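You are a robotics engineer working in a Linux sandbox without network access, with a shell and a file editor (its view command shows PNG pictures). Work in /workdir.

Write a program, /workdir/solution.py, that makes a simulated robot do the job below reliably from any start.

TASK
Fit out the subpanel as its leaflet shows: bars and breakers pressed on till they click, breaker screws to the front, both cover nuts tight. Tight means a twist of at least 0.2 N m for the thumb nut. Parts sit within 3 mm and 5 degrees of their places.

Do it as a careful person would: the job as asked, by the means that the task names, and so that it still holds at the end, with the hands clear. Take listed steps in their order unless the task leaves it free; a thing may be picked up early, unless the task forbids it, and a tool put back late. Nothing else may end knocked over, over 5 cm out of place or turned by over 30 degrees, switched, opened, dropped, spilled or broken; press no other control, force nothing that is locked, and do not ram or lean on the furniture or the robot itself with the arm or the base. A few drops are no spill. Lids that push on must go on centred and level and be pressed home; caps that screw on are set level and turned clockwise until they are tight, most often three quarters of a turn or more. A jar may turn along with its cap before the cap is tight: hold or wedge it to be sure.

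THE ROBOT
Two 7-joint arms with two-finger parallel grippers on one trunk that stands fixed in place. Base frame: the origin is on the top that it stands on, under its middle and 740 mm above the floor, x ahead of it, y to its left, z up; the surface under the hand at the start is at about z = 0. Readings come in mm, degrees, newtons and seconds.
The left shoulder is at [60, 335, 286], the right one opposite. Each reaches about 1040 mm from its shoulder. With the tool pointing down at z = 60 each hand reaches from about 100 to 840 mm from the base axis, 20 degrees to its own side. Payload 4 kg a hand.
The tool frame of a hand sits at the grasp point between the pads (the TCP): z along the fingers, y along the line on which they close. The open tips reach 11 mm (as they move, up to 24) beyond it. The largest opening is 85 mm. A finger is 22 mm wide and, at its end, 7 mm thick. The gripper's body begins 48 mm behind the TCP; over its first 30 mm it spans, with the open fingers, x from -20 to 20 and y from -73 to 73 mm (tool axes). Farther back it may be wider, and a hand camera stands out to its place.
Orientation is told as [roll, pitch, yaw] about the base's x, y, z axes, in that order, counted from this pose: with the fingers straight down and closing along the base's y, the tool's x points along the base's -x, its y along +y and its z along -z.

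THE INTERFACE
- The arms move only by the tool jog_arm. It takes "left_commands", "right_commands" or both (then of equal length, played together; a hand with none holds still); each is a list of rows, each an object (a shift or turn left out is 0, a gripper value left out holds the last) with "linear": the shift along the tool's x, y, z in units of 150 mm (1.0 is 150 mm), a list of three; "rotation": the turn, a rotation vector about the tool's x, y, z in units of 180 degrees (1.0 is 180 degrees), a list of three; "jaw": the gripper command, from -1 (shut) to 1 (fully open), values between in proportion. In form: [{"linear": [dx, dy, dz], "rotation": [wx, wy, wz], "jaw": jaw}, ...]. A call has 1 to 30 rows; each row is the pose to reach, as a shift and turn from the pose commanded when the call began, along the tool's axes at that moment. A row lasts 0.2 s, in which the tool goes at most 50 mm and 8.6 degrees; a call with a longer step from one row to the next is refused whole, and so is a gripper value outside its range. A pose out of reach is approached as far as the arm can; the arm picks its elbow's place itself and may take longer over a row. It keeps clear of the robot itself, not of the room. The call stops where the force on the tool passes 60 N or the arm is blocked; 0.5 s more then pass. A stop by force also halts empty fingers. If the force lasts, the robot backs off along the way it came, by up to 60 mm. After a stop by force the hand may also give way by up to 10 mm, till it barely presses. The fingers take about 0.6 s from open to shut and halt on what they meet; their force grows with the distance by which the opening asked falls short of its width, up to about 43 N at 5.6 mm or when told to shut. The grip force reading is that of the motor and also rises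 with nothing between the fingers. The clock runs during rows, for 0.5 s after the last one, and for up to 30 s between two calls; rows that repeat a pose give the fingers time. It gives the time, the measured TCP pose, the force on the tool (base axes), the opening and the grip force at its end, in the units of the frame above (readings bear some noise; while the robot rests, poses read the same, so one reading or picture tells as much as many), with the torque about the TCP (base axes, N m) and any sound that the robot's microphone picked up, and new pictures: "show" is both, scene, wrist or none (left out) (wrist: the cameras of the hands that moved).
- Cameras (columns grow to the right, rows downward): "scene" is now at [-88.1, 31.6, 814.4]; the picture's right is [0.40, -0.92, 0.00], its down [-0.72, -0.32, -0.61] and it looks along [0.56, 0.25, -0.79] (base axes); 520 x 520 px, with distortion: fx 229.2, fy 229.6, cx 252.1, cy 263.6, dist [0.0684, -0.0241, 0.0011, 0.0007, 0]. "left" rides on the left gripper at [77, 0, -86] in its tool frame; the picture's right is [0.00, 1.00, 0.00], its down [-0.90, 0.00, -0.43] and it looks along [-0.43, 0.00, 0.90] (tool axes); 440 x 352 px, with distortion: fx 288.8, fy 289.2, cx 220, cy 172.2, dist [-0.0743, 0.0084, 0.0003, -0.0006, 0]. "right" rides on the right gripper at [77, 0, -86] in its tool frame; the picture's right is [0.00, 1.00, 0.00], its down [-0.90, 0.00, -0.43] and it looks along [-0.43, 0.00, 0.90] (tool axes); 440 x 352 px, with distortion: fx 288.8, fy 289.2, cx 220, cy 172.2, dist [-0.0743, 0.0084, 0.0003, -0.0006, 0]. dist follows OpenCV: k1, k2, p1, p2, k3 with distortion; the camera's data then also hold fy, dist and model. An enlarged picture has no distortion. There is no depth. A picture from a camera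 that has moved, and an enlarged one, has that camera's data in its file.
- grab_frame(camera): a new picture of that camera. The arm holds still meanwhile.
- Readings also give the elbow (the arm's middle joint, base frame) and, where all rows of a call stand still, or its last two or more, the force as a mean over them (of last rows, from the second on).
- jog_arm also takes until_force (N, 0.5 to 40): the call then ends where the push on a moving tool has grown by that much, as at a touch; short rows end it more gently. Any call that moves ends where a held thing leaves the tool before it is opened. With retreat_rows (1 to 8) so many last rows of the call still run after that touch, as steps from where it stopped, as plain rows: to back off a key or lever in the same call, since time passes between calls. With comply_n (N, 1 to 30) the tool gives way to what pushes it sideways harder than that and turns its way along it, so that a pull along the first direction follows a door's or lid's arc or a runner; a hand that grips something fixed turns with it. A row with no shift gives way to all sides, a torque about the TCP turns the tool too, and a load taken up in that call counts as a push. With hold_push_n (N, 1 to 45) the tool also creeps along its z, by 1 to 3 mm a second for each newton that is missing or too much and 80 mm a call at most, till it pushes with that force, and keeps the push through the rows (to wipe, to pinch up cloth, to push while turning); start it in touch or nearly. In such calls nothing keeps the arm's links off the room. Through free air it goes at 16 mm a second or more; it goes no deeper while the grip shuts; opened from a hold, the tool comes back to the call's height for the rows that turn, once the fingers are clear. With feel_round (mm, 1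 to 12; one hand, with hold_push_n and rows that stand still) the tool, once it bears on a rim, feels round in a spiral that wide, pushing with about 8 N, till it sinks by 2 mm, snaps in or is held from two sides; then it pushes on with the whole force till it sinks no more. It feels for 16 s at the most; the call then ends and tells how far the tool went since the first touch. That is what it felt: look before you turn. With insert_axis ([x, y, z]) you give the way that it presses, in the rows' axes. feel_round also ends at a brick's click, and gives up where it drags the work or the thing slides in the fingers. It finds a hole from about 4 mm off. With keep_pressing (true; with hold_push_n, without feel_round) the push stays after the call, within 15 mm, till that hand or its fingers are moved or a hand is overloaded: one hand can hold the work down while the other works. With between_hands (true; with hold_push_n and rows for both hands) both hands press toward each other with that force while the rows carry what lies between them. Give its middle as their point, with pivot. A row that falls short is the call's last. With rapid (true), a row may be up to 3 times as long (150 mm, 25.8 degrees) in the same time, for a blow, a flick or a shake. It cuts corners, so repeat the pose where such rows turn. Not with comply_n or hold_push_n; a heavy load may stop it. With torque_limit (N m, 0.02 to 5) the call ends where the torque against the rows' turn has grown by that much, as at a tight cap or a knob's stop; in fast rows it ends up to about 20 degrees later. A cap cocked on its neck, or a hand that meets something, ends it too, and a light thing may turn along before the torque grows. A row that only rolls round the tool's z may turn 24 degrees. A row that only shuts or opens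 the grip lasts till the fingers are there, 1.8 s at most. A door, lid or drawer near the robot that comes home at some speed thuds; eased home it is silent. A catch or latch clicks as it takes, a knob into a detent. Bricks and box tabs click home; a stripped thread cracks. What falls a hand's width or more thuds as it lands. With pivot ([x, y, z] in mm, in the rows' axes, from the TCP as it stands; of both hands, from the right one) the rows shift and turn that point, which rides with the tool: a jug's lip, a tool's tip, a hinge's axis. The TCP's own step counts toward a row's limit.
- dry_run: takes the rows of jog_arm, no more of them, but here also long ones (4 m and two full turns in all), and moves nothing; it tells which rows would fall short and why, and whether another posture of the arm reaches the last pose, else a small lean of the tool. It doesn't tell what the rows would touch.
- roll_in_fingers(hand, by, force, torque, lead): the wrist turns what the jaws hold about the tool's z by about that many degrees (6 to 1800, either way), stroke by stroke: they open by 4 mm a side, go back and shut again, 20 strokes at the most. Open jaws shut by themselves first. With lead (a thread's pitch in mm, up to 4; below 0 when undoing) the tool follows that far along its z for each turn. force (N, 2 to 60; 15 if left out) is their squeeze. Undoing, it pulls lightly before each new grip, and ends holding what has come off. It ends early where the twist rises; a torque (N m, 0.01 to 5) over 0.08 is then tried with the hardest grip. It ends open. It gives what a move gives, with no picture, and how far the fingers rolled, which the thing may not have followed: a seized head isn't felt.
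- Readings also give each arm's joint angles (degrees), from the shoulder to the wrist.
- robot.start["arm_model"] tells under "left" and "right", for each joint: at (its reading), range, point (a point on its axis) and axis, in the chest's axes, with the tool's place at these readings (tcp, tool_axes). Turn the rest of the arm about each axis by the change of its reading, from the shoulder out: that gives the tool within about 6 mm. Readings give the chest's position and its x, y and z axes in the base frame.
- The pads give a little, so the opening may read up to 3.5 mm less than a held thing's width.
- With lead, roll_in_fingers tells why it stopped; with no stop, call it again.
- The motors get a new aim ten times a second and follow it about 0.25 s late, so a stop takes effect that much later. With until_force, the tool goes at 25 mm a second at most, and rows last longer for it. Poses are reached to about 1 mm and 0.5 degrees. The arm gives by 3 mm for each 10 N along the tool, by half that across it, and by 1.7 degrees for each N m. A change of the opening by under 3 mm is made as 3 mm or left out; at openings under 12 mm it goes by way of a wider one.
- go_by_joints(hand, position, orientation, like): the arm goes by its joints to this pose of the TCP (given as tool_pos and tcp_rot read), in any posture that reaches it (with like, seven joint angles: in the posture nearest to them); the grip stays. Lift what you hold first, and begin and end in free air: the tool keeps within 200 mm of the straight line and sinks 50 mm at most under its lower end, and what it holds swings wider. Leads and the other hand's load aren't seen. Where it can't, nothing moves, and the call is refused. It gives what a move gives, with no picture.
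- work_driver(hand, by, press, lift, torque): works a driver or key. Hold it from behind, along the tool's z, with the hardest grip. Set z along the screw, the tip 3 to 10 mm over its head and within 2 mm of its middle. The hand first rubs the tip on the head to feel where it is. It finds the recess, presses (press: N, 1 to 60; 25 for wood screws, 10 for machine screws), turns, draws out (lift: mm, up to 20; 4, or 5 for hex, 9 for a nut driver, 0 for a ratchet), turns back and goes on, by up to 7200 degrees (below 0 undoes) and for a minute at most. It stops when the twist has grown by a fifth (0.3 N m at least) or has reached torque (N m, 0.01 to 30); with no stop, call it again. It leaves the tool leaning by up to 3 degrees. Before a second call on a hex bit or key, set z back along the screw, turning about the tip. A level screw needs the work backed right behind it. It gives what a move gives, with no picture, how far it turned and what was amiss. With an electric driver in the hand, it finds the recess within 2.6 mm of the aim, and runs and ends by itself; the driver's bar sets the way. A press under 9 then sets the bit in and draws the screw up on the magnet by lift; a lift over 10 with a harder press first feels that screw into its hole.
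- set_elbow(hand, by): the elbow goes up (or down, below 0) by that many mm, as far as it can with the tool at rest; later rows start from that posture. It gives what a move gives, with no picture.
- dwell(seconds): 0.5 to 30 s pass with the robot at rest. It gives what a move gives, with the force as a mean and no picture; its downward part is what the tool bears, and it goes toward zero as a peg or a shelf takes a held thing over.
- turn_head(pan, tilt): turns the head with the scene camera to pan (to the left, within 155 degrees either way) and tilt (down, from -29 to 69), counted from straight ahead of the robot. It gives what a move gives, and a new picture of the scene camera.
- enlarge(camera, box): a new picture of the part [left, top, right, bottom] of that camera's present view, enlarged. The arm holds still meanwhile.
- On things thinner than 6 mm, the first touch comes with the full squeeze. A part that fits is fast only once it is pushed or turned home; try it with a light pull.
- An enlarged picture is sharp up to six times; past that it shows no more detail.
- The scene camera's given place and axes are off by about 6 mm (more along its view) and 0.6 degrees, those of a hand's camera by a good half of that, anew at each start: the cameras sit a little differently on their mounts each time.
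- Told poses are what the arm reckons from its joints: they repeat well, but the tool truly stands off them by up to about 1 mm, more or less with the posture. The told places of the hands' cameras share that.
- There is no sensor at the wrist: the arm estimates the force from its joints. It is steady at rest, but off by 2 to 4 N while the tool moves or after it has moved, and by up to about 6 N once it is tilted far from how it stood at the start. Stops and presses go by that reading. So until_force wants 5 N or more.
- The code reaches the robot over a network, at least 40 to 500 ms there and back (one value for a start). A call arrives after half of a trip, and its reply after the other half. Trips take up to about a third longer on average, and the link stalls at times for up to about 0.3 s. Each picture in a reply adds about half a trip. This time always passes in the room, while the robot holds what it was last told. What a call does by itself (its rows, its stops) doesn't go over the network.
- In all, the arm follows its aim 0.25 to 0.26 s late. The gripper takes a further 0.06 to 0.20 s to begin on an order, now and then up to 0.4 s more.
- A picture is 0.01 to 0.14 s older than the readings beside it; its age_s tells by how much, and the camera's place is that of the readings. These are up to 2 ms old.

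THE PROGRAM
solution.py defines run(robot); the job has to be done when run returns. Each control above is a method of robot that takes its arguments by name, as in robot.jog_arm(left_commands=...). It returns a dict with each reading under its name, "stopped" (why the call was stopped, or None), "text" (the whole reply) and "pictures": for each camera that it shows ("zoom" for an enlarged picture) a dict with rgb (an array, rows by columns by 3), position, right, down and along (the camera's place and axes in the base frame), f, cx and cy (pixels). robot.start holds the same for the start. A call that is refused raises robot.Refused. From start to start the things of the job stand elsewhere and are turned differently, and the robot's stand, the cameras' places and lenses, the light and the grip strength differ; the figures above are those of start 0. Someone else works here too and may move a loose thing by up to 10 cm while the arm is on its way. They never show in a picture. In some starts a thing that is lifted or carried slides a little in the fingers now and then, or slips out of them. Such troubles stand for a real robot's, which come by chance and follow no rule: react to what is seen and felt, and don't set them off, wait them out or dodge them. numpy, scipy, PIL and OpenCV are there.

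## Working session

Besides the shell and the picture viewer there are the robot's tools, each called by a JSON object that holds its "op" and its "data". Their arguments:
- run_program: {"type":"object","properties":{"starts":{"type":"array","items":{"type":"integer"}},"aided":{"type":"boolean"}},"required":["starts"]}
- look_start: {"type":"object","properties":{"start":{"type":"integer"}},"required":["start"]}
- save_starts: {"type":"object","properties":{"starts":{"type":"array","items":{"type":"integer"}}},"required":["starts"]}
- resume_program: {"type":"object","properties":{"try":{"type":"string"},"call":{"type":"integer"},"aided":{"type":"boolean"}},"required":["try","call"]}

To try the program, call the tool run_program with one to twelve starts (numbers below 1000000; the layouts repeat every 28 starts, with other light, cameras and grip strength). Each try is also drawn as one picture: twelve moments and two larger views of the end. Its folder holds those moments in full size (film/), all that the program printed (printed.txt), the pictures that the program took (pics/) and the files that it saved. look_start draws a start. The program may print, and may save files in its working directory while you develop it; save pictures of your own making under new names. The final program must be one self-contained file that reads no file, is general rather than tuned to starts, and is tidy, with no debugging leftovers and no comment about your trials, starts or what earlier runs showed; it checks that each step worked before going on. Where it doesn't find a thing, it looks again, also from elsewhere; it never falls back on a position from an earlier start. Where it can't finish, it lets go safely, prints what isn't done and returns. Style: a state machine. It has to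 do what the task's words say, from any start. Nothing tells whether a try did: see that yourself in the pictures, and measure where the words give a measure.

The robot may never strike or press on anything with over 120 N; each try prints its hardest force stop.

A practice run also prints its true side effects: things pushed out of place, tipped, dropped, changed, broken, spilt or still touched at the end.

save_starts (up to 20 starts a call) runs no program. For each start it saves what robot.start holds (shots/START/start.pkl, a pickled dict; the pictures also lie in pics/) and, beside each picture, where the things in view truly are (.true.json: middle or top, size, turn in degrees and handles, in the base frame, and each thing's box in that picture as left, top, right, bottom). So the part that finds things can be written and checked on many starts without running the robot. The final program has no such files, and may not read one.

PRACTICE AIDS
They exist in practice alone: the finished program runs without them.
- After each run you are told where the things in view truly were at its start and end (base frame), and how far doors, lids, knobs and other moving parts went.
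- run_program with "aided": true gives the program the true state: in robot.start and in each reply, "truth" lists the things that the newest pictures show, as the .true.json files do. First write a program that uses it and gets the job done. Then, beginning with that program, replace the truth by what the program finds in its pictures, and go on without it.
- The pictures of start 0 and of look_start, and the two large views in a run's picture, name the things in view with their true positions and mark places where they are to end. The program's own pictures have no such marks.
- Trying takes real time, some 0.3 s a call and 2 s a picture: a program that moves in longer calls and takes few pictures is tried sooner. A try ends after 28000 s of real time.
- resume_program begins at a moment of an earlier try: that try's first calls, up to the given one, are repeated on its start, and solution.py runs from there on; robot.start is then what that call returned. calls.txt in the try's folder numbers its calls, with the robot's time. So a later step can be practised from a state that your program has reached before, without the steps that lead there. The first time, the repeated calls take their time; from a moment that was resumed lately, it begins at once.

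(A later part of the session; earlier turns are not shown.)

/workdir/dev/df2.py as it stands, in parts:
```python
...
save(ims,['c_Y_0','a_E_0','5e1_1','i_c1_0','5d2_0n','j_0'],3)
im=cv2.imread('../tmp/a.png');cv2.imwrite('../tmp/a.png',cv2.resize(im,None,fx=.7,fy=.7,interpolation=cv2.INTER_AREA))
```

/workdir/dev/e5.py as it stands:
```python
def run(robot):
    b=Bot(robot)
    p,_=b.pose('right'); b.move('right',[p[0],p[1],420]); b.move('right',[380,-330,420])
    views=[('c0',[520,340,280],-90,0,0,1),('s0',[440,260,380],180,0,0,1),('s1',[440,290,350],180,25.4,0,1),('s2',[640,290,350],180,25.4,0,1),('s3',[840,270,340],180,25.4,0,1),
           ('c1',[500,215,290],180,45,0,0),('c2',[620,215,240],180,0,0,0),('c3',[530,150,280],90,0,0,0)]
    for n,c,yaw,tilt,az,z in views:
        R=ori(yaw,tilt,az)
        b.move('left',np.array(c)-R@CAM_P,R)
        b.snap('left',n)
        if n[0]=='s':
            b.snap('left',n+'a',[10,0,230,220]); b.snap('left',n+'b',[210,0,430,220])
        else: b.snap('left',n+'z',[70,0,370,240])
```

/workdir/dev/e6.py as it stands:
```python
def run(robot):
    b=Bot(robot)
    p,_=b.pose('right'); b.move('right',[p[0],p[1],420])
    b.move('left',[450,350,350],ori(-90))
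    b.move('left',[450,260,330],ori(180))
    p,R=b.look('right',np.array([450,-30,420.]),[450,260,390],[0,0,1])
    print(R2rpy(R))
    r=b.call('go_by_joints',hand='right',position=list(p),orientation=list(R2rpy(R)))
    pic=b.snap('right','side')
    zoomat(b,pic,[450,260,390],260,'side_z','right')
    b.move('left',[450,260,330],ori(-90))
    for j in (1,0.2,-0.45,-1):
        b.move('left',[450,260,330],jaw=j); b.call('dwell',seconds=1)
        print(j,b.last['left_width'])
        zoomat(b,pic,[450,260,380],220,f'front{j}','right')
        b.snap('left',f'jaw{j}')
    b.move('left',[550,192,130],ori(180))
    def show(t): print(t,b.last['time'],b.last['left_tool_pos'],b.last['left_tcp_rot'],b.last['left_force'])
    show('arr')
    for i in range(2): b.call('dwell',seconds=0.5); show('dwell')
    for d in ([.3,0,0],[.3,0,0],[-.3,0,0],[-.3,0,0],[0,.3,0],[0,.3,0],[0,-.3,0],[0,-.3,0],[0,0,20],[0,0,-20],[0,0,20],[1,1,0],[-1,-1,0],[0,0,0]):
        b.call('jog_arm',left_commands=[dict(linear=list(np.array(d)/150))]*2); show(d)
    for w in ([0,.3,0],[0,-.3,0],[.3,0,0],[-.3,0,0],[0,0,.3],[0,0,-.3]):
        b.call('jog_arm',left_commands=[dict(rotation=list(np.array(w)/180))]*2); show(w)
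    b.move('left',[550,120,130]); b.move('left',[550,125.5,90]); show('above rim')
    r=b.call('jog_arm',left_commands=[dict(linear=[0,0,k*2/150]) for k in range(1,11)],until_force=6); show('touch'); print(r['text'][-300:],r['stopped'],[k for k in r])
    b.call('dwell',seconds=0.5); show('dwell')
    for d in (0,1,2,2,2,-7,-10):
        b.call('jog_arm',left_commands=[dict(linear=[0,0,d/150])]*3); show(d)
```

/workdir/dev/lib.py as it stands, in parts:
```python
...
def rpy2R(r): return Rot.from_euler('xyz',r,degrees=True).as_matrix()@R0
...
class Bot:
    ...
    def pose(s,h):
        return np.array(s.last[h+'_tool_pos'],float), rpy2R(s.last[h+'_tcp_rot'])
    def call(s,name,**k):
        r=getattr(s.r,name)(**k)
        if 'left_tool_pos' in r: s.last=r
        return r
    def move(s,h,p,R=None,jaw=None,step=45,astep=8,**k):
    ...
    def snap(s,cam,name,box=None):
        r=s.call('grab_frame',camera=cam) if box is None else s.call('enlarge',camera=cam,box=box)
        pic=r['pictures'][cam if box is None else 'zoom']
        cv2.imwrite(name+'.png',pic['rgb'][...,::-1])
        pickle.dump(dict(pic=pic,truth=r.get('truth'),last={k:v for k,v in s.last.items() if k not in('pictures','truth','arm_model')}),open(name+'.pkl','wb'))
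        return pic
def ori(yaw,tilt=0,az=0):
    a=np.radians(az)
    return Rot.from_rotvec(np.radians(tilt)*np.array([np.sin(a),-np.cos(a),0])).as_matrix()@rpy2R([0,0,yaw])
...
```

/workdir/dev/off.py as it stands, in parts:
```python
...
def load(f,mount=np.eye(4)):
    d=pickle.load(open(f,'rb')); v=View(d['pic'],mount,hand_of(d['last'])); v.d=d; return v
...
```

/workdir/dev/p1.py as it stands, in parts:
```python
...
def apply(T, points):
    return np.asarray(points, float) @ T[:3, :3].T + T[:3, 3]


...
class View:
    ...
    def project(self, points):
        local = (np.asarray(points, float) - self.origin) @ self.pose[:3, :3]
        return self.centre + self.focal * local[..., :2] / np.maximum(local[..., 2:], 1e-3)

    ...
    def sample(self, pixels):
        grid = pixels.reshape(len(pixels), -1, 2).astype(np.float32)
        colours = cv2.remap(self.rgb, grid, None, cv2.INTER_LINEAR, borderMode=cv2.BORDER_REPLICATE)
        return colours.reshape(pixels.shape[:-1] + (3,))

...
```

```bash
cd /workdir; python3 - <<'E'
s=open('dev/e6.py').read()
a=s.index("    b.move('left',[450,350,350]"); c=s.index("    b.move('left',[550,192,130]")
s=s[:a]+'''    b.move('right',[380,-330,420])
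    def sz(name,mm):
        pic=b.snap('scene','sc'); p,R=b.pose('left'); P=p-R[:,2]*mm*.3
        d=P-pic['position']; z=d@pic['along']; u=pic['cx']+pic['f']*(d@pic['right'])/z; v=pic['cy']+pic['f']*(d@pic['down'])/z; w=mm/2*pic['f']/z
        b.snap('scene',name,[int(u-w),int(v-w),int(u+w),int(v+w)])
    b.move('left',[350,230,380],ori(-66,-30,24),jaw=0); sz('side',330)
    b.move('left',[350,230,380],ori(-156,-30,24))
    for j in (1,0.2,-0.45,-1):
        b.move('left',[350,230,380],jaw=j); b.call('dwell',seconds=1)
        print(j,b.last['left_width'])
        sz(f'front{j}',220)
        b.snap('left',f'jaw{j}')
'''+s[c:]
open('dev/e6.py','w').write(s)
E
cat dev/lib.py dev/e6.py > solution.py
```

```text
(no output)
```

{"op": "run_program", "data": {"starts": [0], "aided": true}}

```text
start 0: the program ran to its end; ended at 73 s after 60 calls; force stops 0; side effects: none; picture: runs/009_start0/film.png
truly, at the start (base frame, mm): cable grommet middle [610.0, 326.0, 14.0], turned 166.0 degrees; cable grommet middle [665.0, 412.0, 14.0], turned 178.0 degrees; cable grommet middle [610.0, 439.0, 14.0], turned -169.0 degrees; subpanel cover middle [249.0, 231.0, 12.0], turned -92.0 degrees; neutral bar middle [467.0, 355.0, 12.0], turned -176.0 degrees; ground bar middle [622.0, 373.0, 12.0], turned 175.0 degrees; main breaker middle [736.0, 127.0, 34.0], turned -177.0 degrees; red double breaker middle [835.0, 385.0, 34.0], turned -166.0 degrees; yellow breaker middle [912.0, 273.0, 34.0], turned 155.0 degrees; yellow breaker middle [727.0, 325.0, 34.0], turned -178.0 degrees; white breaker middle [978.0, 160.0, 34.0], turned 176.0 degrees; blue breaker middle [799.0, 250.0, 34.0], turned -174.0 degrees; white breaker middle [907.0, 392.0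, 34.0], turned -171.0 degrees; yellow breaker middle [824.0, 123.0, 34.0], turned 163.0 degrees; blue breaker middle [979.0, 265.0, 34.0], turned 152.0 degrees; blue breaker middle [923.0, 104.0, 34.0], turned 149.0 degrees
truly, at the end (base frame, mm): cable grommet middle [610.0, 326.0, 14.0], turned 166.0 degrees; cable grommet middle [665.0, 412.0, 14.0], turned 178.0 degrees; cable grommet middle [610.0, 439.0, 14.0], turned -169.0 degrees; subpanel cover middle [249.0, 231.0, 12.0], turned -92.0 degrees; neutral bar middle [467.0, 355.0, 12.0], turned -176.0 degrees; ground bar middle [622.0, 373.0, 12.0], turned 175.0 degrees; main breaker middle [736.0, 127.0, 34.0], turned -177.0 degrees; red double breaker middle [835.0, 385.0, 34.0], turned -166.0 degrees; yellow breaker middle [912.0, 273.0, 34.0], turned 155.0 degrees; yellow breaker middle [727.0, 325.0, 34.0], turned -178.0 degrees; blue breaker middle [799.0, 250.0, 34.0], turned -174.0 degrees; white breaker middle [907.0, 392.0, 34.0], turned -171.0 degrees; yellow breaker middle [824.0, 123.0, 34.0], turned 163.0 degrees; blue breaker middle [979.0, 265.0, 34.0], turned 152.0 degrees; blue breaker middle [923.0, 104.0, 34.0], turned 149.0 degrees; yellow breaker middle [984.0, 389.0, 34.0], turned -164.0 degrees
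3.6, -1.7, 0.3]
[0, 0, 20] 44.6 [549.8, 191.4, 109.7] [0.1, 0.0, -179.8] [0.7, 0.0, 0.4]
[0, 0, -20] 45.7 [550.4, 192.4, 130.1] [0.1, 0.0, -179.8] [2.4, -0.7, 0.5]
[0, 0, 20] 46.9 [549.9, 191.9, 109.8] [0.1, 0.0, -179.9] [0.3, -0.4, 1.9]
[1, 1, 0] 48.0 [550.9, 191.4, 109.5] [0.1, 0.0, -179.8] [0.9, 0.2, 0.3]
[-1, -1, 0] 49.2 [550.5, 192.6, 109.7] [0.1, 0.0, -179.8] [2.2, -0.7, 1.0]
[0, 0, 0] 50.3 [550.5, 192.6, 109.6] [0.1, 0.0, -179.8] [2.1, -0.7, 1.1]
[0, 0.3, 0] 51.5 [550.5, 192.5, 109.6] [0.1, 0.0, -179.8] [2.2, -0.7, 1.0]
[0, -0.3, 0] 52.7 [550.5, 192.5, 109.6] [0.1, 0.0, -179.8] [2.1, -0.7, 1.0]
[0.3, 0, 0] 53.8 [550.6, 192.3, 109.6] [-0.4, -0.2, -179.8] [1.2, 1.1, 0.5]
[-0.3, 0, 0] 55.0 [550.5, 192.7, 109.5] [0.1, 0.0, -179.8] [0.5, -0.2, -1.1]
[0, 0, 0.3] 56.1 [550.6, 192.6, 109.5] [0.1, 0.0, 179.7] [1.2, -2.1, 0.7]
[0, 0, -0.3] 57.3 [550.5, 192.6, 109.5] [0.1, 0.0, -179.8] [0.4, -0.9, -1.0]
above rim 59.4 [549.7, 125.7, 89.6] [0.1, 0.0, -179.8] [0.9, 0.3, 0.5]
touch 61.7 [549.8, 125.5, 79.8] [0.0, 0.0, -179.8] [0.9, 0.2, 3.0]
0, -200.0]
chest position: [-0.2, -0.0, 285.7]
chest axes: [[1.0, 0.0, 0.0], [0.0, 1.0, 0.0], [0.0, 0.0, 1.0]]
head pan, tilt: [23.7, 52.2]
stopped in row 8 (left hand): the force on the tool changed by as much as was asked; the commanded pose now lies on the row's line, as far along as the tool got stopped in row 8 (left hand): the force on the tool changed by as much as was asked; the commanded pose now lies on the row's line, as far along as the tool got ['stopped', 'text', 'time', 'left_tool_pos', 'left_tcp_rot', 'left_force', 'left_wrist_torque', 'left_width', 'left_gripper_force', 'left_joint angles', 'left_elbow', 'right_tool_pos', 'right_tcp_rot', 'right_force', 'right_wrist_torque', 'right_width', 'right_gripper_force', 'right_joint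 angles', 'right_elbow', "left joints allow a turn about the tool's z of", 'chest position', 'chest axes', 'head pan, tilt', 'stopped in row 8 (left hand)', 'truth', 'pictures']
dwell 63.0 [549.9, 125.4, 79.9] [0.1, 0.0, -179.8] [1.1, 0.0, 2.4]
0 64.3 [549.9, 125.4, 79.9] [0.1, 0.0, -179.8] [1.2, -0.1, 2.4]
1 65.7 [549.9, 125.4, 79.8] [0.1, 0.0, -179.8] [0.6, 0.2, 4.8]
2 67.0 [549.9, 125.4, 79.8] [0.1, 0.0, -179.8] [-0.6, 0.8, 8.4]
2 68.4 [549.9, 125.4, 79.8] [0.0, 0.0, -179.8] [-1.8, 1.3, 11.9]
2 69.8 [549.9, 125.4, 79.8] [0.0, 0.0, -179.8] [-2.9, 1.7, 15.3]
-7 71.1 [549.5, 125.8, 79.9] [0.1, 0.0, -179.8] [1.7, -0.5, 1.2]
-10 72.5 [549.7, 125.6, 89.9] [0.1, 0.0, -179.8] [1.4, -1.2, -0.3]
```

```bash
cd /workdir; head -20 runs/009_start0/printed.txt | cut -c1-150; cat > dev/t4.py <<'E'
from off import *
d='../runs/009_start0/'
ims=[]
for n in ('side','front1','front0.2','front-0.45','front-1'):
    v=load(d+n+'.pkl'); l=v.d['last']; T=pose(l['left_tool_pos'],rpy2R(l['left_tcp_rot']))
    if n=='side': a,z=np.meshgrid(np.arange(-110,110,.4),np.arange(-235,45,.4)); P=np.dstack([a,0*a,z]); o=(-110,-235)
    else: a,z=np.meshgrid(np.arange(-90,90,.4),np.arange(-150,45,.4)); P=np.dstack([0*a-10,a,z]); o=(-90,-150)
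    im=(255*(v.sample(v.project(apply(T,P)))/255)**.6).astype(np.uint8)[...,::-1].copy()
    for k in range(-240,120,20):
        u=int((k-o[0])/.4); w=int((k-o[1])/.4)
        for j in range(-240,120,20): cv2.circle(im,(u,int((j-o[1])/.4)),1,(0,0,255),-1)
        cv2.putText(im,str(k),(u-10,12),0,.35,(0,255,255)); cv2.putText(im,str(k),(0,w+4),0,.35,(0,255,255))
    cv2.imwrite(f'../tmp/{n}.png',im)
a=np.vstack([np.hstack([cv2.imread(f'../tmp/{n}.png') for n in r]) for r in (('front1','front0.2'),('front-0.45','front-1'))])
s=cv2.imread('../tmp/side.png'); j=cv2.resize(np.hstack([cv2.imread(d+f'jaw{k}.png') for k in (0.2,-1)]),(550,220))
s=np.vstack([s,j]); s=np.pad(s,((0,a.shape[0]-s.shape[0]),(0,0),(0,0)))
cv2.imwrite('../tmp/a.png',np.hstack([a,s]))
E
cd dev; python3 t4.py
```

```text
1 85.1
0.2 51.2
-0.45 23.1
-1 0.0
arr 31.7 [549.9, 192.2, 129.7] [0.0, -0.2, -180.0] [2.1, -2.3, 1.5]
dwell 32.9 [550.0, 192.3, 130.1] [0.1, 0.0, -179.9] [1.6, -1.0, 1.0]
dwell 34.1 [550.0, 192.3, 130.0] [0.1, 0.0, -179.8] [1.7, -1.0, 1.0]
[0.3, 0, 0] 35.3 [550.0, 192.3, 130.0] [0.1, 0.0, -179.8] [1.6, -1.0, 1.0]
[0.3, 0, 0] 36.5 [551.0, 192.9, 129.8] [0.1, 0.0, -179.8] [0.3, -0.7, 0.7]
[-0.3, 0, 0] 37.6 [551.0, 192.8, 129.9] [0.1, 0.0, -179.8] [0.3, -0.7, 0.7]
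[-0.3, 0, 0] 38.8 [549.9, 192.2, 129.9] [0.1, 0.0, -179.9] [0.9, -1.9, -0.1]
[0, 0.3, 0] 39.9 [549.9, 192.2, 129.8] [0.1, 0.0, -179.8] [0.9, -1.9, -0.2]
[0, 0.3, 0] 41.1 [550.3, 191.3, 129.7] [0.1, 0.0, -179.9] [0.8, -1.0, -0.3]
[0, -0.3, 0] 42.2 [550.3, 191.3, 129.8] [0.1, 0.0, -179.8] [0.9, -1.0, -0.3]
[0, -0.3, 0] 43.4 [549.9, 192.3, 130.0] [0.1, 0.0, -179.8] [3.6, -1.7, 0.3]
[0, 0, 20] 44.6 [549.8, 191.4, 109.7] [0.1, 0.0, -179.8] [0.7, 0.0, 0.4]
[0, 0, -20] 45.7 [550.4, 192.4, 130.1] [0.1, 0.0, -179.8] [2.4, -0.7, 0.5]
[0, 0, 20] 46.9 [549.9, 191.9, 109.8] [0.1, 0.0, -179.9] [0.3, -0.4, 1.9]
[1, 1, 0] 48.0 [550.9, 191.4, 109.5] [0.1, 0.0, -179.8] [0.9, 0.2, 0.3]
[-1, -1, 0] 49.2 [550.5, 192.6, 109.7] [0.1, 0.0, -179.8] [2.2, -0.7, 1.0]
```

View /workdir/tmp/a.png

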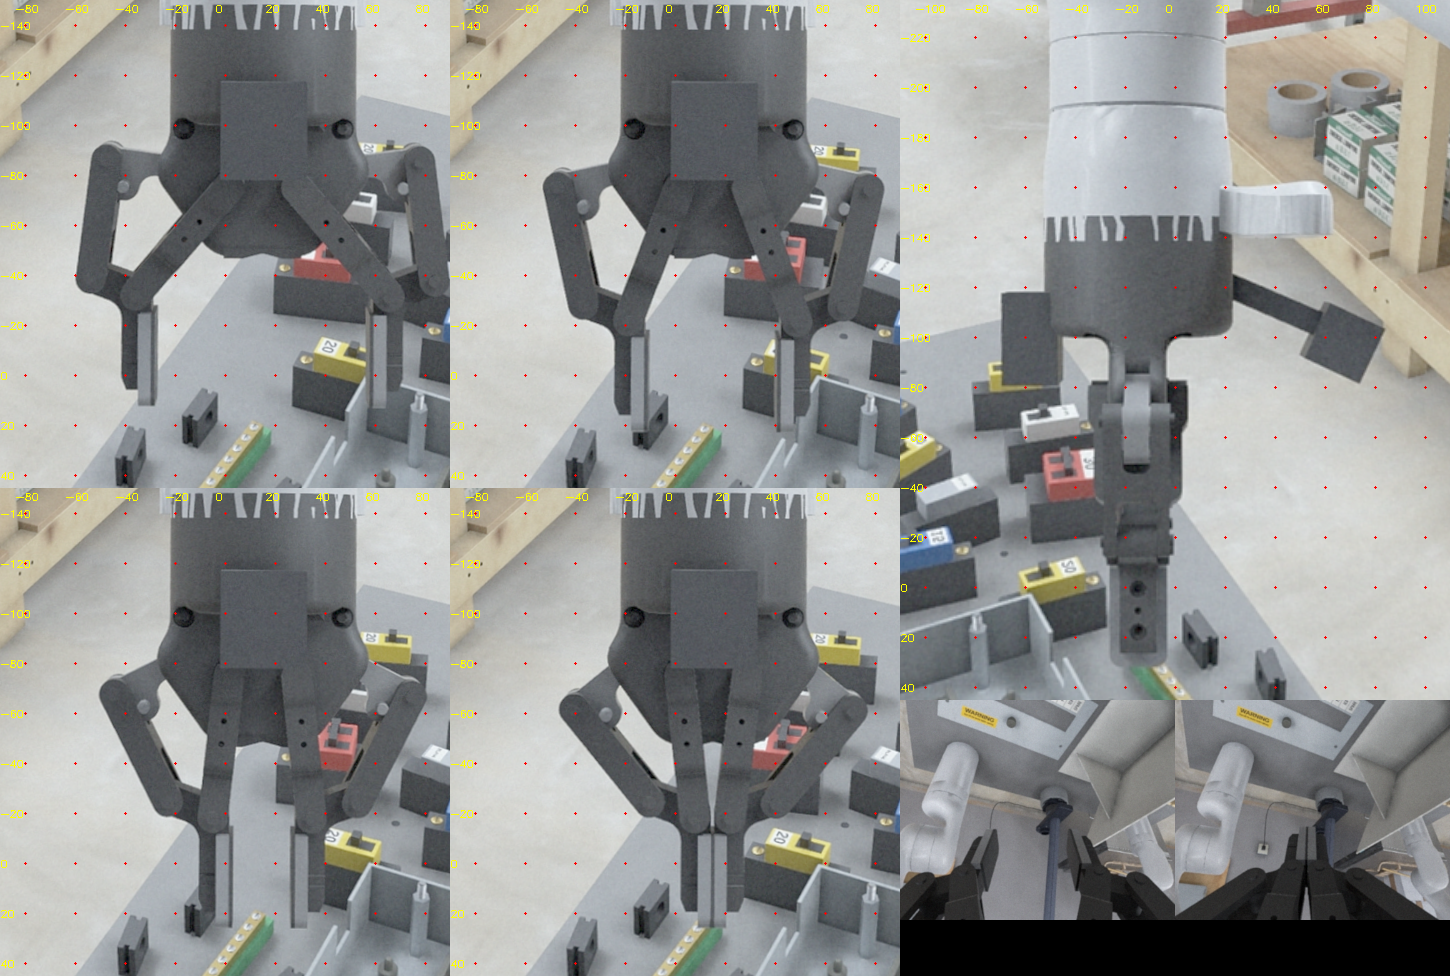

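```bash
cd /workdir; ls; ls dev; wc -l dev/p*.py dev/lib.py
```

```text
dev
pics
runs
shots
solution.py
start0
tmp
cal1.py
df2.py
dimfit.py
e1.py
e2.py
e3.py
e4.py
e5.py
e6.py
geo.py
lib.py
mm.py
off.py
p1.py
p2.py
p3.py
shapes_p.py
t1.py
t2.py
t3.py
t4.py
tri.py
vis.py
  233 dev/p1.py
  103 dev/p2.py
  169 dev/p3.py
   57 dev/lib.py
  562 total
```

```bash
cd /workdir; cat dev/p1.py dev/p2.py
```

```text
from itertools import product

import cv2
import numpy as np
from scipy.optimize import least_squares
from scipy.spatial.transform import Rotation


# ---------------------------------------------------------------- poses (4 x 4, mm)

def pose(at=(0, 0, 0), turn=(0, 0, 0)):
    """Pose from a place and a rotation vector in degrees, or a rotation matrix."""
    T = np.eye(4)
    turn = np.asarray(turn, float)
    T[:3, :3] = turn if turn.ndim == 2 else cv2.Rodrigues(np.radians(turn))[0]
    T[:3, 3] = at
    return T


def flat(x, y, yaw, z=0.0):
    return pose((x, y, z), (0, 0, yaw))


def inv(T):
    return pose(-T[:3, :3].T @ T[:3, 3], T[:3, :3].T)


def apply(T, points):
    return np.asarray(points, float) @ T[:3, :3].T + T[:3, 3]


def turn_of(T):
    return np.degrees(Rotation.from_matrix(T[:3, :3]).as_rotvec())


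def yaw_of(T):
    return np.degrees(np.arctan2(T[1, 0], T[0, 0]))


def unit(v):
    return v / (np.linalg.norm(v, axis=-1, keepdims=True) + 1e-12)


def wrap(angle, period=360.0):
    return (angle + period / 2) % period - period / 2


# ---------------------------------------------------------------- shapes

UNKNOWN = (np.nan,) * 3
TABLE = (120, 120, 125)


class Shape:
    """A rigid thing made of coloured blocks and upright cylinders, with points along their edges."""

    def __init__(self):
        self.low, self.high = np.zeros((0, 3)), np.zeros((0, 3))
        self.colour, self.round = np.zeros((0, 3)), np.zeros(0, bool)
        self.points, self.along = np.zeros((0, 3)), np.zeros((0, 3))

    def _solid(self, low, high, colour, is_round):
        self.low, self.high = np.vstack([self.low, low]), np.vstack([self.high, high])
        self.colour, self.round = np.vstack([self.colour, colour]), np.append(self.round, is_round)

    def _edge(self, points, along):
        self.points = np.vstack([self.points, points])
        self.along = np.vstack([self.along, np.broadcast_to(along, points.shape)])

    def block(self, xs, ys, zs, colour, step=2.5, edges='all'):
        """edges: 'all', 'top' or None, for those that are tracked."""
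        span = np.array([sorted(xs), sorted(ys), sorted(zs)], float)
        self._solid(span[:, 0], span[:, 1], colour, False)
        for axis in {'all': (0, 1, 2), 'top': (0, 1), None: ()}[edges]:
            count = int(round((span[axis, 1] - span[axis, 0]) / step ))
            a, b = [k for k in range(3) if k != axis]
            for i, j in ((0, 1), (1, 1), (0, 0), (1, 0))[:2 if edges == 'top' else 4]:
                points = np.zeros((count, 3))
                points[:, axis] = np.interp(np.arange(count) + 0.5, (0, max(count, 1)), span[axis])
                points[:, a], points[:, b] = span[a, i], span[b, j]
                self._edge(points, np.eye(3)[axis])

    def label(self, xs, ys, z, colour, step=2.5):
        self.block(xs, ys, (z - 0.02, z), colour, step, 'top')

    def disc(self, x, y, radius, zs, colour, count=16):
        self._solid((x - radius, y - radius, zs[0]), (x + radius, y + radius, zs[1]), colour, True)
        a = np.arange(count) * 2 * np.pi / max(count, 1)
        self._edge(np.c_[x + radius * np.cos(a), y + radius * np.sin(a), 0 * a + zs[1]],
                   np.c_[-np.sin(a), np.cos(a), 0 * a])

    def corners(self):
        return np.array(list(product(*zip(self.low.min(0), self.high.max(0)))))

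    def cast(self, origin, rays):
        """Distance, colour and surface normal where rays from one origin first meet the shape."""
        rays = np.where(np.abs(rays) < 1e-9, 1e-9, rays)
        a, b = (self.low - origin) / rays[:, None], (self.high - origin) / rays[:, None]
        enter, leave = np.minimum(a, b), np.maximum(a, b)
        if self.round.any():
            off = origin[:2] - (self.low + self.high)[self.round, :2] / 2
            radius = (self.high - self.low)[self.round, 0] / 2
            square = (rays[:, :2] ** 2).sum(1)[:, None]
            mid = -(rays[:, :2] @ off.T) / square
            half = mid ** 2 - ((off ** 2).sum(1) - radius ** 2) / square
            half = np.where(half > 0, np.sqrt(np.abs(half)), -1.0)
            enter[:, self.round, :2] = (mid - half)[..., None]
            leave[:, self.round, :2] = (mid + half)[..., None]
        near = enter.max(2)
        near[(near > leave.min(2)) | (near < 0)] = np.inf
        rows, first = np.arange(len(rays)), near.argmin(1)
        normal = -np.eye(3)[enter[rows, first].argmax(1)] * np.sign(rays)
        return near[rows, first], self.colour[first], normal


def cast(things, origin, rays):
    """Distance and expected colour along rays into a scene of (shape, pose) pairs on the table."""
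    distance = np.where(rays[:, 2] < -1e-3, -origin[2] / np.minimum(rays[:, 2], -1e-3), 1e4)
    colour = np.tile(np.array(TABLE, float), (len(rays), 1))
    for shape, T in things:
        start, local = apply(inv(T), origin), rays @ T[:3, :3]
        a, b = ((corner - start) / (local + 1e-12) for corner in (shape.low.min(0), shape.high.max(0)))
        near = np.flatnonzero(np.minimum(a, b).max(1) <= np.maximum(a, b).min(1) + 1e-6)
        if len(near):
            d, c, n = shape.cast(start, local[near])
            hit = d < distance[near]
            distance[near[hit]] = d[hit]
            colour[near[hit]] = c[hit] * (0.58 + 0.42 * np.clip(n[hit] @ T[2, :3], 0, 1))[:, None]
    return distance, colour


# ---------------------------------------------------------------- pictures

class View:
    """A picture without distortion, and the pose of the camera that took it."""

    def __init__(self, picture, mount, hand):
        self.hand = hand
        self.focal, self.centre = picture['f'], np.array([picture['cx'], picture['cy']]) - 0.5
        rgb = picture['rgb']
        if picture.get('dist') is not None:
            K = np.array([[self.focal, 0, self.centre[0]], [0, picture['fy'], self.centre[1]], [0, 0, 1]])
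            square = K.copy()
            square[1, 1] = self.focal
            rgb = cv2.undistort(rgb, K, np.asarray(picture['dist'], float), None, square)
        self.rgb = rgb.astype(np.float32)
        self.size = np.array(rgb.shape[1::-1])
        u, _, vt = np.linalg.svd(np.array([picture['right'], picture['down'], picture['along']]).T)
        self.told = pose(picture['position'], u @ vt)
        self.set_mount(mount)
        self.grey = np.median(self.rgb[:rgb.shape[0] * 2 // 3:4, ::4].reshape(-1, 3), 0)

    def set_mount(self, mount):
        self.pose = self.told @ mount
        self.origin = self.pose[:3, 3]

    def project(self, points):
        local = (np.asarray(points, float) - self.origin) @ self.pose[:3, :3]
        return self.centre + self.focal * local[..., :2] / np.maximum(local[..., 2:], 1e-3)

    def rays(self, pixels):
        xy = (np.asarray(pixels, float) - self.centre) / self.focal
        return unit(np.concatenate([xy, np.ones_like(xy[..., :1])], -1) @ self.pose[:3, :3].T)

    def on_level(self, pixels, z):
        rays = self.rays(pixels)
        return self.origin + rays * (z - self.origin[2]) / rays[..., 2:]

    def shows(self, pixels, margin=2):
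        return ((pixels > margin) & (pixels < self.size - 1 - margin)).all(-1)

    def sample(self, pixels):
        grid = pixels.reshape(len(pixels), -1, 2).astype(np.float32)
        colours = cv2.remap(self.rgb, grid, None, cv2.INTER_LINEAR, borderMode=cv2.BORDER_REPLICATE)
        return colours.reshape(pixels.shape[:-1] + (3,))

    def laid_flat(self, grid, cell):
        """The picture's features at a grid of points, blank where the hand hides them."""
        pixels = self.project(grid)
        blur = 0.4 * cell * self.focal / max(self.origin[2] - grid[0, 0, 2], 50)
        image = features(cv2.GaussianBlur(self.rgb, (0, 0), blur), self.grey)
        for shape, T in self.hand:
            for low, high in zip(shape.low, shape.high):
                outline = self.project(apply(T, list(product(*zip(low, high))))).clip(-3000, 3000)
                cv2.fillConvexPoly(image, cv2.convexHull(outline.astype(np.int32)), (0, 0, 0))
        return cv2.remap(image, pixels.astype(np.float32), None, cv2.INTER_LINEAR)



class Edges:
    """The edge points of a shape that a view should show, each with the step in colour expected across it."""

    def __init__(self, view, shape, T, others):
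        points = apply(T, shape.points)
        pixels = view.project(points)
        index = np.flatnonzero(view.shows(pixels, 4))
        points, pixels = points[index], pixels[index]
        along = view.project(points + 0.1 * shape.along[index] @ T[:3, :3].T) - pixels
        across = unit(along)[:, ::-1] * (1, -1)
        distance = np.linalg.norm(points - view.origin, axis=1)
        scale = view.focal / np.maximum((points - view.origin) @ view.pose[:3, 2], 1.0)
        aside = across * np.maximum(0.6 * scale, 1.2)[:, None]
        d, c = cast([(shape, T)] + others, view.origin, view.rays(np.vstack([pixels, pixels - aside, pixels + aside])))
        d, (_, before, after) = d[:len(index)], c.reshape(3, -1, 3)
        step = np.nan_to_num(after - before)
        keep = (d > distance - 0.5) & (np.linalg.norm(step, axis=1) > 14)
        keep &= np.linalg.norm(along, axis=1) > 0.025 * scale
        self.view, self.index = view, index[keep]
        self.points = shape.points[self.index]
        self.across, self.scale, self.step = across[keep], scale[keep], unit(step[keep])

    def find(self, T, reach):
        """Looks for each edge within reach (mm) of where the pose puts it."""
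        pixels = self.view.project(apply(T, self.points))
        half = int(np.clip(reach * np.median(self.scale), 2, 40)) + 2
        offsets = np.arange(-half, half + 1)
        line = pixels[:, None] + offsets[:, None] * self.across[:, None]
        along = (self.across[:, ::-1] * (1, -1) * np.clip(0.3 * self.scale, 0.5, 1.5)[:, None])[:, None]
        profile = sum(self.view.sample(line + k * along) for k in (-2, -1, 0, 1, 2)) / 5
        profile = (profile * self.step[:, None]).sum(2)
        slope = cv2.GaussianBlur(np.gradient(profile, axis=1), (5, 1), 0.9)
        peak = (slope[:, 1:-1] >= slope[:, :-2]) & (slope[:, 1:-1] > slope[:, 2:]) & self.view.shows(line[:, 1:-1], 1)
        near = np.exp(-0.5 * (offsets[1:-1] / half) ** 2 * 2.5)
        rows, best = np.arange(len(pixels)), (np.sqrt(np.abs(slope[:, 1:-1])) * (slope[:, 1:-1] > 0) * peak * near).argmax(1) + 1
        a, b, c = slope[rows, best - 1], slope[rows, best], slope[rows, best + 1]
        shift = offsets[best] + np.clip(0.5 * (a - c) / np.minimum(a - 2 * b + c, -1e-6), -1, 1)
        self.found = pixels + shift[:, None] * self.across
        self.weight = np.clip((b - 1.5) / 8, 0, 1) * peak[rows, best - 1]

    def misses(self, T, points=None):
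        """How far (mm) each edge was found from where the pose puts it."""
        pixels = self.view.project(apply(T, self.points if points is None else points))
        return ((pixels - self.found) * self.across).sum(1) / self.scale


# ---------------------------------------------------------------- the kit
# Frames of the box and of the parts in it: x toward slot 1, y to the front, z up from the foot.

BLACK, WHITE, BRASS, RAIL = (70, 70, 76), (225, 225, 228), (205, 175, 90), (90, 92, 92)
CAPS = {'main': (95, 97, 97), 'red': (205, 70, 72), 'yellow': (215, 200, 75), 'white': (200, 200, 200),
        'blue': (65, 120, 205), 'blank': (165, 172, 188)}
SLOTS = ['main', 'main', 'red', 'red', 'yellow', 'yellow', 'white', 'blue', 'white',
         'yellow', 'blue', 'blue', 'yellow', 'blank']
PITCH = 19.05
RIM = 56.0


def slot_x(index):
    return (6.5 - index) * PITCH


def box_shape():
    s, wall = Shape(), (170, 182, 195)
    s.block((-165, 165), (-90, 90), (0, 4.4), (140, 150, 162), edges=None)
    s.block((-165, 165), (-90, -87.4), (0, RIM), wall, 6)
    s.block((-165, 165), (87.4, 90), (0, 28), wall, 6, 'top')
    for xs in ((-165, -123.2), (-96.8, -13.2), (13.2, 96.8), (123.2, 165)):
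        s.block(xs, (87.4, 90), (28, RIM), wall, 3)
    for side in (-1, 1):
        s.block((side * 165, side * 162.4), (-90, 90), (0, RIM), wall, 6)
        s.disc(side * 147, 45, 4.5, (0, RIM), (190, 198, 210), 0)
        s.disc(side * 147, 45, 2.0, (0, 69.4), (235, 238, 245), 10)
        s.label((side * 36.9, side * 93.1), (45.9, 60.1), 4.45, WHITE, 3)
        for x in (23, 107):
            s.disc(side * x, 53, 7.0, (0, 22), (105, 107, 108), 16)
            s.disc(side * x, 53, 1.75, (0, 31), (125, 127, 128), 0)
    s.block((-137.9, 137.9), (-64.4, 20.5), (0, 14.4), RAIL, edges=None)
    s.block((-137.9, 137.9), (16.25, 20.5), (0, 21.7), RAIL, edges=None)
    s.block((-137.9, 137.9), (-64.4, -60.25), (0, 21.7), RAIL, edges=None)
    s.label((-133.6, 133.6), (-30.15, 0.15), 14.5, WHITE, 4)
    s.label((-134.2, 134.2), (-54.1, -32), 14.5, (215, 145, 100), 4)
    for index, name in enumerate(SLOTS):
        x = slot_x(index)
        if name != 'white':
            s.label((x - 8.45, x + 8.45), (-15.7, -1.2), 14.55, (62, 64, 72) if name == 'main' else CAPS[name], 4)
        s.block((x - 0.85, x + 0.85), (-51.7, -34.3), (14.5, 24), (215, 145, 100), edges=None)
    return s


def breaker_shape(name, poles):
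    s, extra = Shape(), PITCH / 2 * (poles - 1)
    s.block((-9.1 - extra, 9.1 + extra), (-37.45, 37.45), (0, 40.1), BLACK)
    s.block((-9.1 - extra, 9.1 + extra), (-21.95, 21.95), (40.1, 58), CAPS[name], 2)
    s.label((-7.85 - extra, 7.85 + extra), (6.4, 19.6), 58.05, WHITE, 2)
    for x in set() if name == 'blank' else {-extra, extra}:
        s.label((x - 5, x + 5), (-19.05, 1), 58.05, BLACK, 2)
        s.block((x - 3.7, x + 3.7), (-8.8, -2.2), (58, 66.6), BLACK, 2)
        s.disc(x, 30.1, 4.1, (40.1, 40.6), BRASS, 12)
    if poles == 2:
        s.block((-extra, extra), (-8, -3), (62, 66), BLACK, edges=None)
    return s


def grommet_shape():
    s, rubber = Shape(), (80, 80, 88)
    s.block((-12.5, 12.5), (-2.05, 2.05), (0, 27), rubber, 1.3)
    for side in (-1, 1):
        s.block((-15.95, 15.95), (side * 2.05, side * 6.45), (0, 27), rubber, 1.3)
    return s


def bar_shape(base, metal):
    s = Shape()
    s.block((-55.1, 55.1), (-7.6, 7.6), (0, 13.1), base, 2)
    s.block((-47.9, 47.9), (-4.4, 4.4), (13.1, 22.1), metal, 2)
    for k in range(8):
        s.disc((k - 3.5) * 12, 0, 3.3, (22.1, 22.5), (195, 198, 208), 10)
    return s


def nut_shape():
    s = Shape()
    s.disc(0, 0, 11.85, (0, 16), BRASS, 40)
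    s.disc(0, 0, 3.0, (0, 16.05), (40, 30, 15), 20)
    return s


def cover_shape():
    s, paint = Shape(), (170, 180, 192)
    s.block((-166, 166), (1.8, 91), (0, 2.3), paint, 4, 'top')
    s.block((-166, 166), (-91, -45.8), (0, 2.3), paint, 4, 'top')
    for side in (-1, 1):
        s.block((side * 166, side * 135.4), (-45.8, 1.8), (0, 2.3), paint, 4, 'top')
        s.disc(side * 147, 45, 3.9, (0, 2.35), (90, 90, 95), 12)
    s.label((-132.6, 132.6), (-84.1, -51.7), 2.35, WHITE, 4)
    s.label((30.2, 113.9), (42.4, 68.2), 2.35, (220, 180, 50), 3)
    s.disc(0, 28, 7, (0, 14), RAIL, 0)
    s.disc(0, 28, 10.75, (14, 23.5), RAIL, 24)
    return s


SHAPES = {
    'box': box_shape(), 'grommet': grommet_shape(), 'nut': nut_shape(), 'cover': cover_shape(),
    'neutral bar': bar_shape((215, 217, 218), (185, 190, 205)), 'ground bar': bar_shape((65, 150, 95), BRASS),
    **{name: breaker_shape(name, 2 if name in ('main', 'red') else 1) for name in CAPS}}
PERIOD = {'grommet': 180, 'neutral bar': 180, 'ground bar': 180, 'nut': 1}
```

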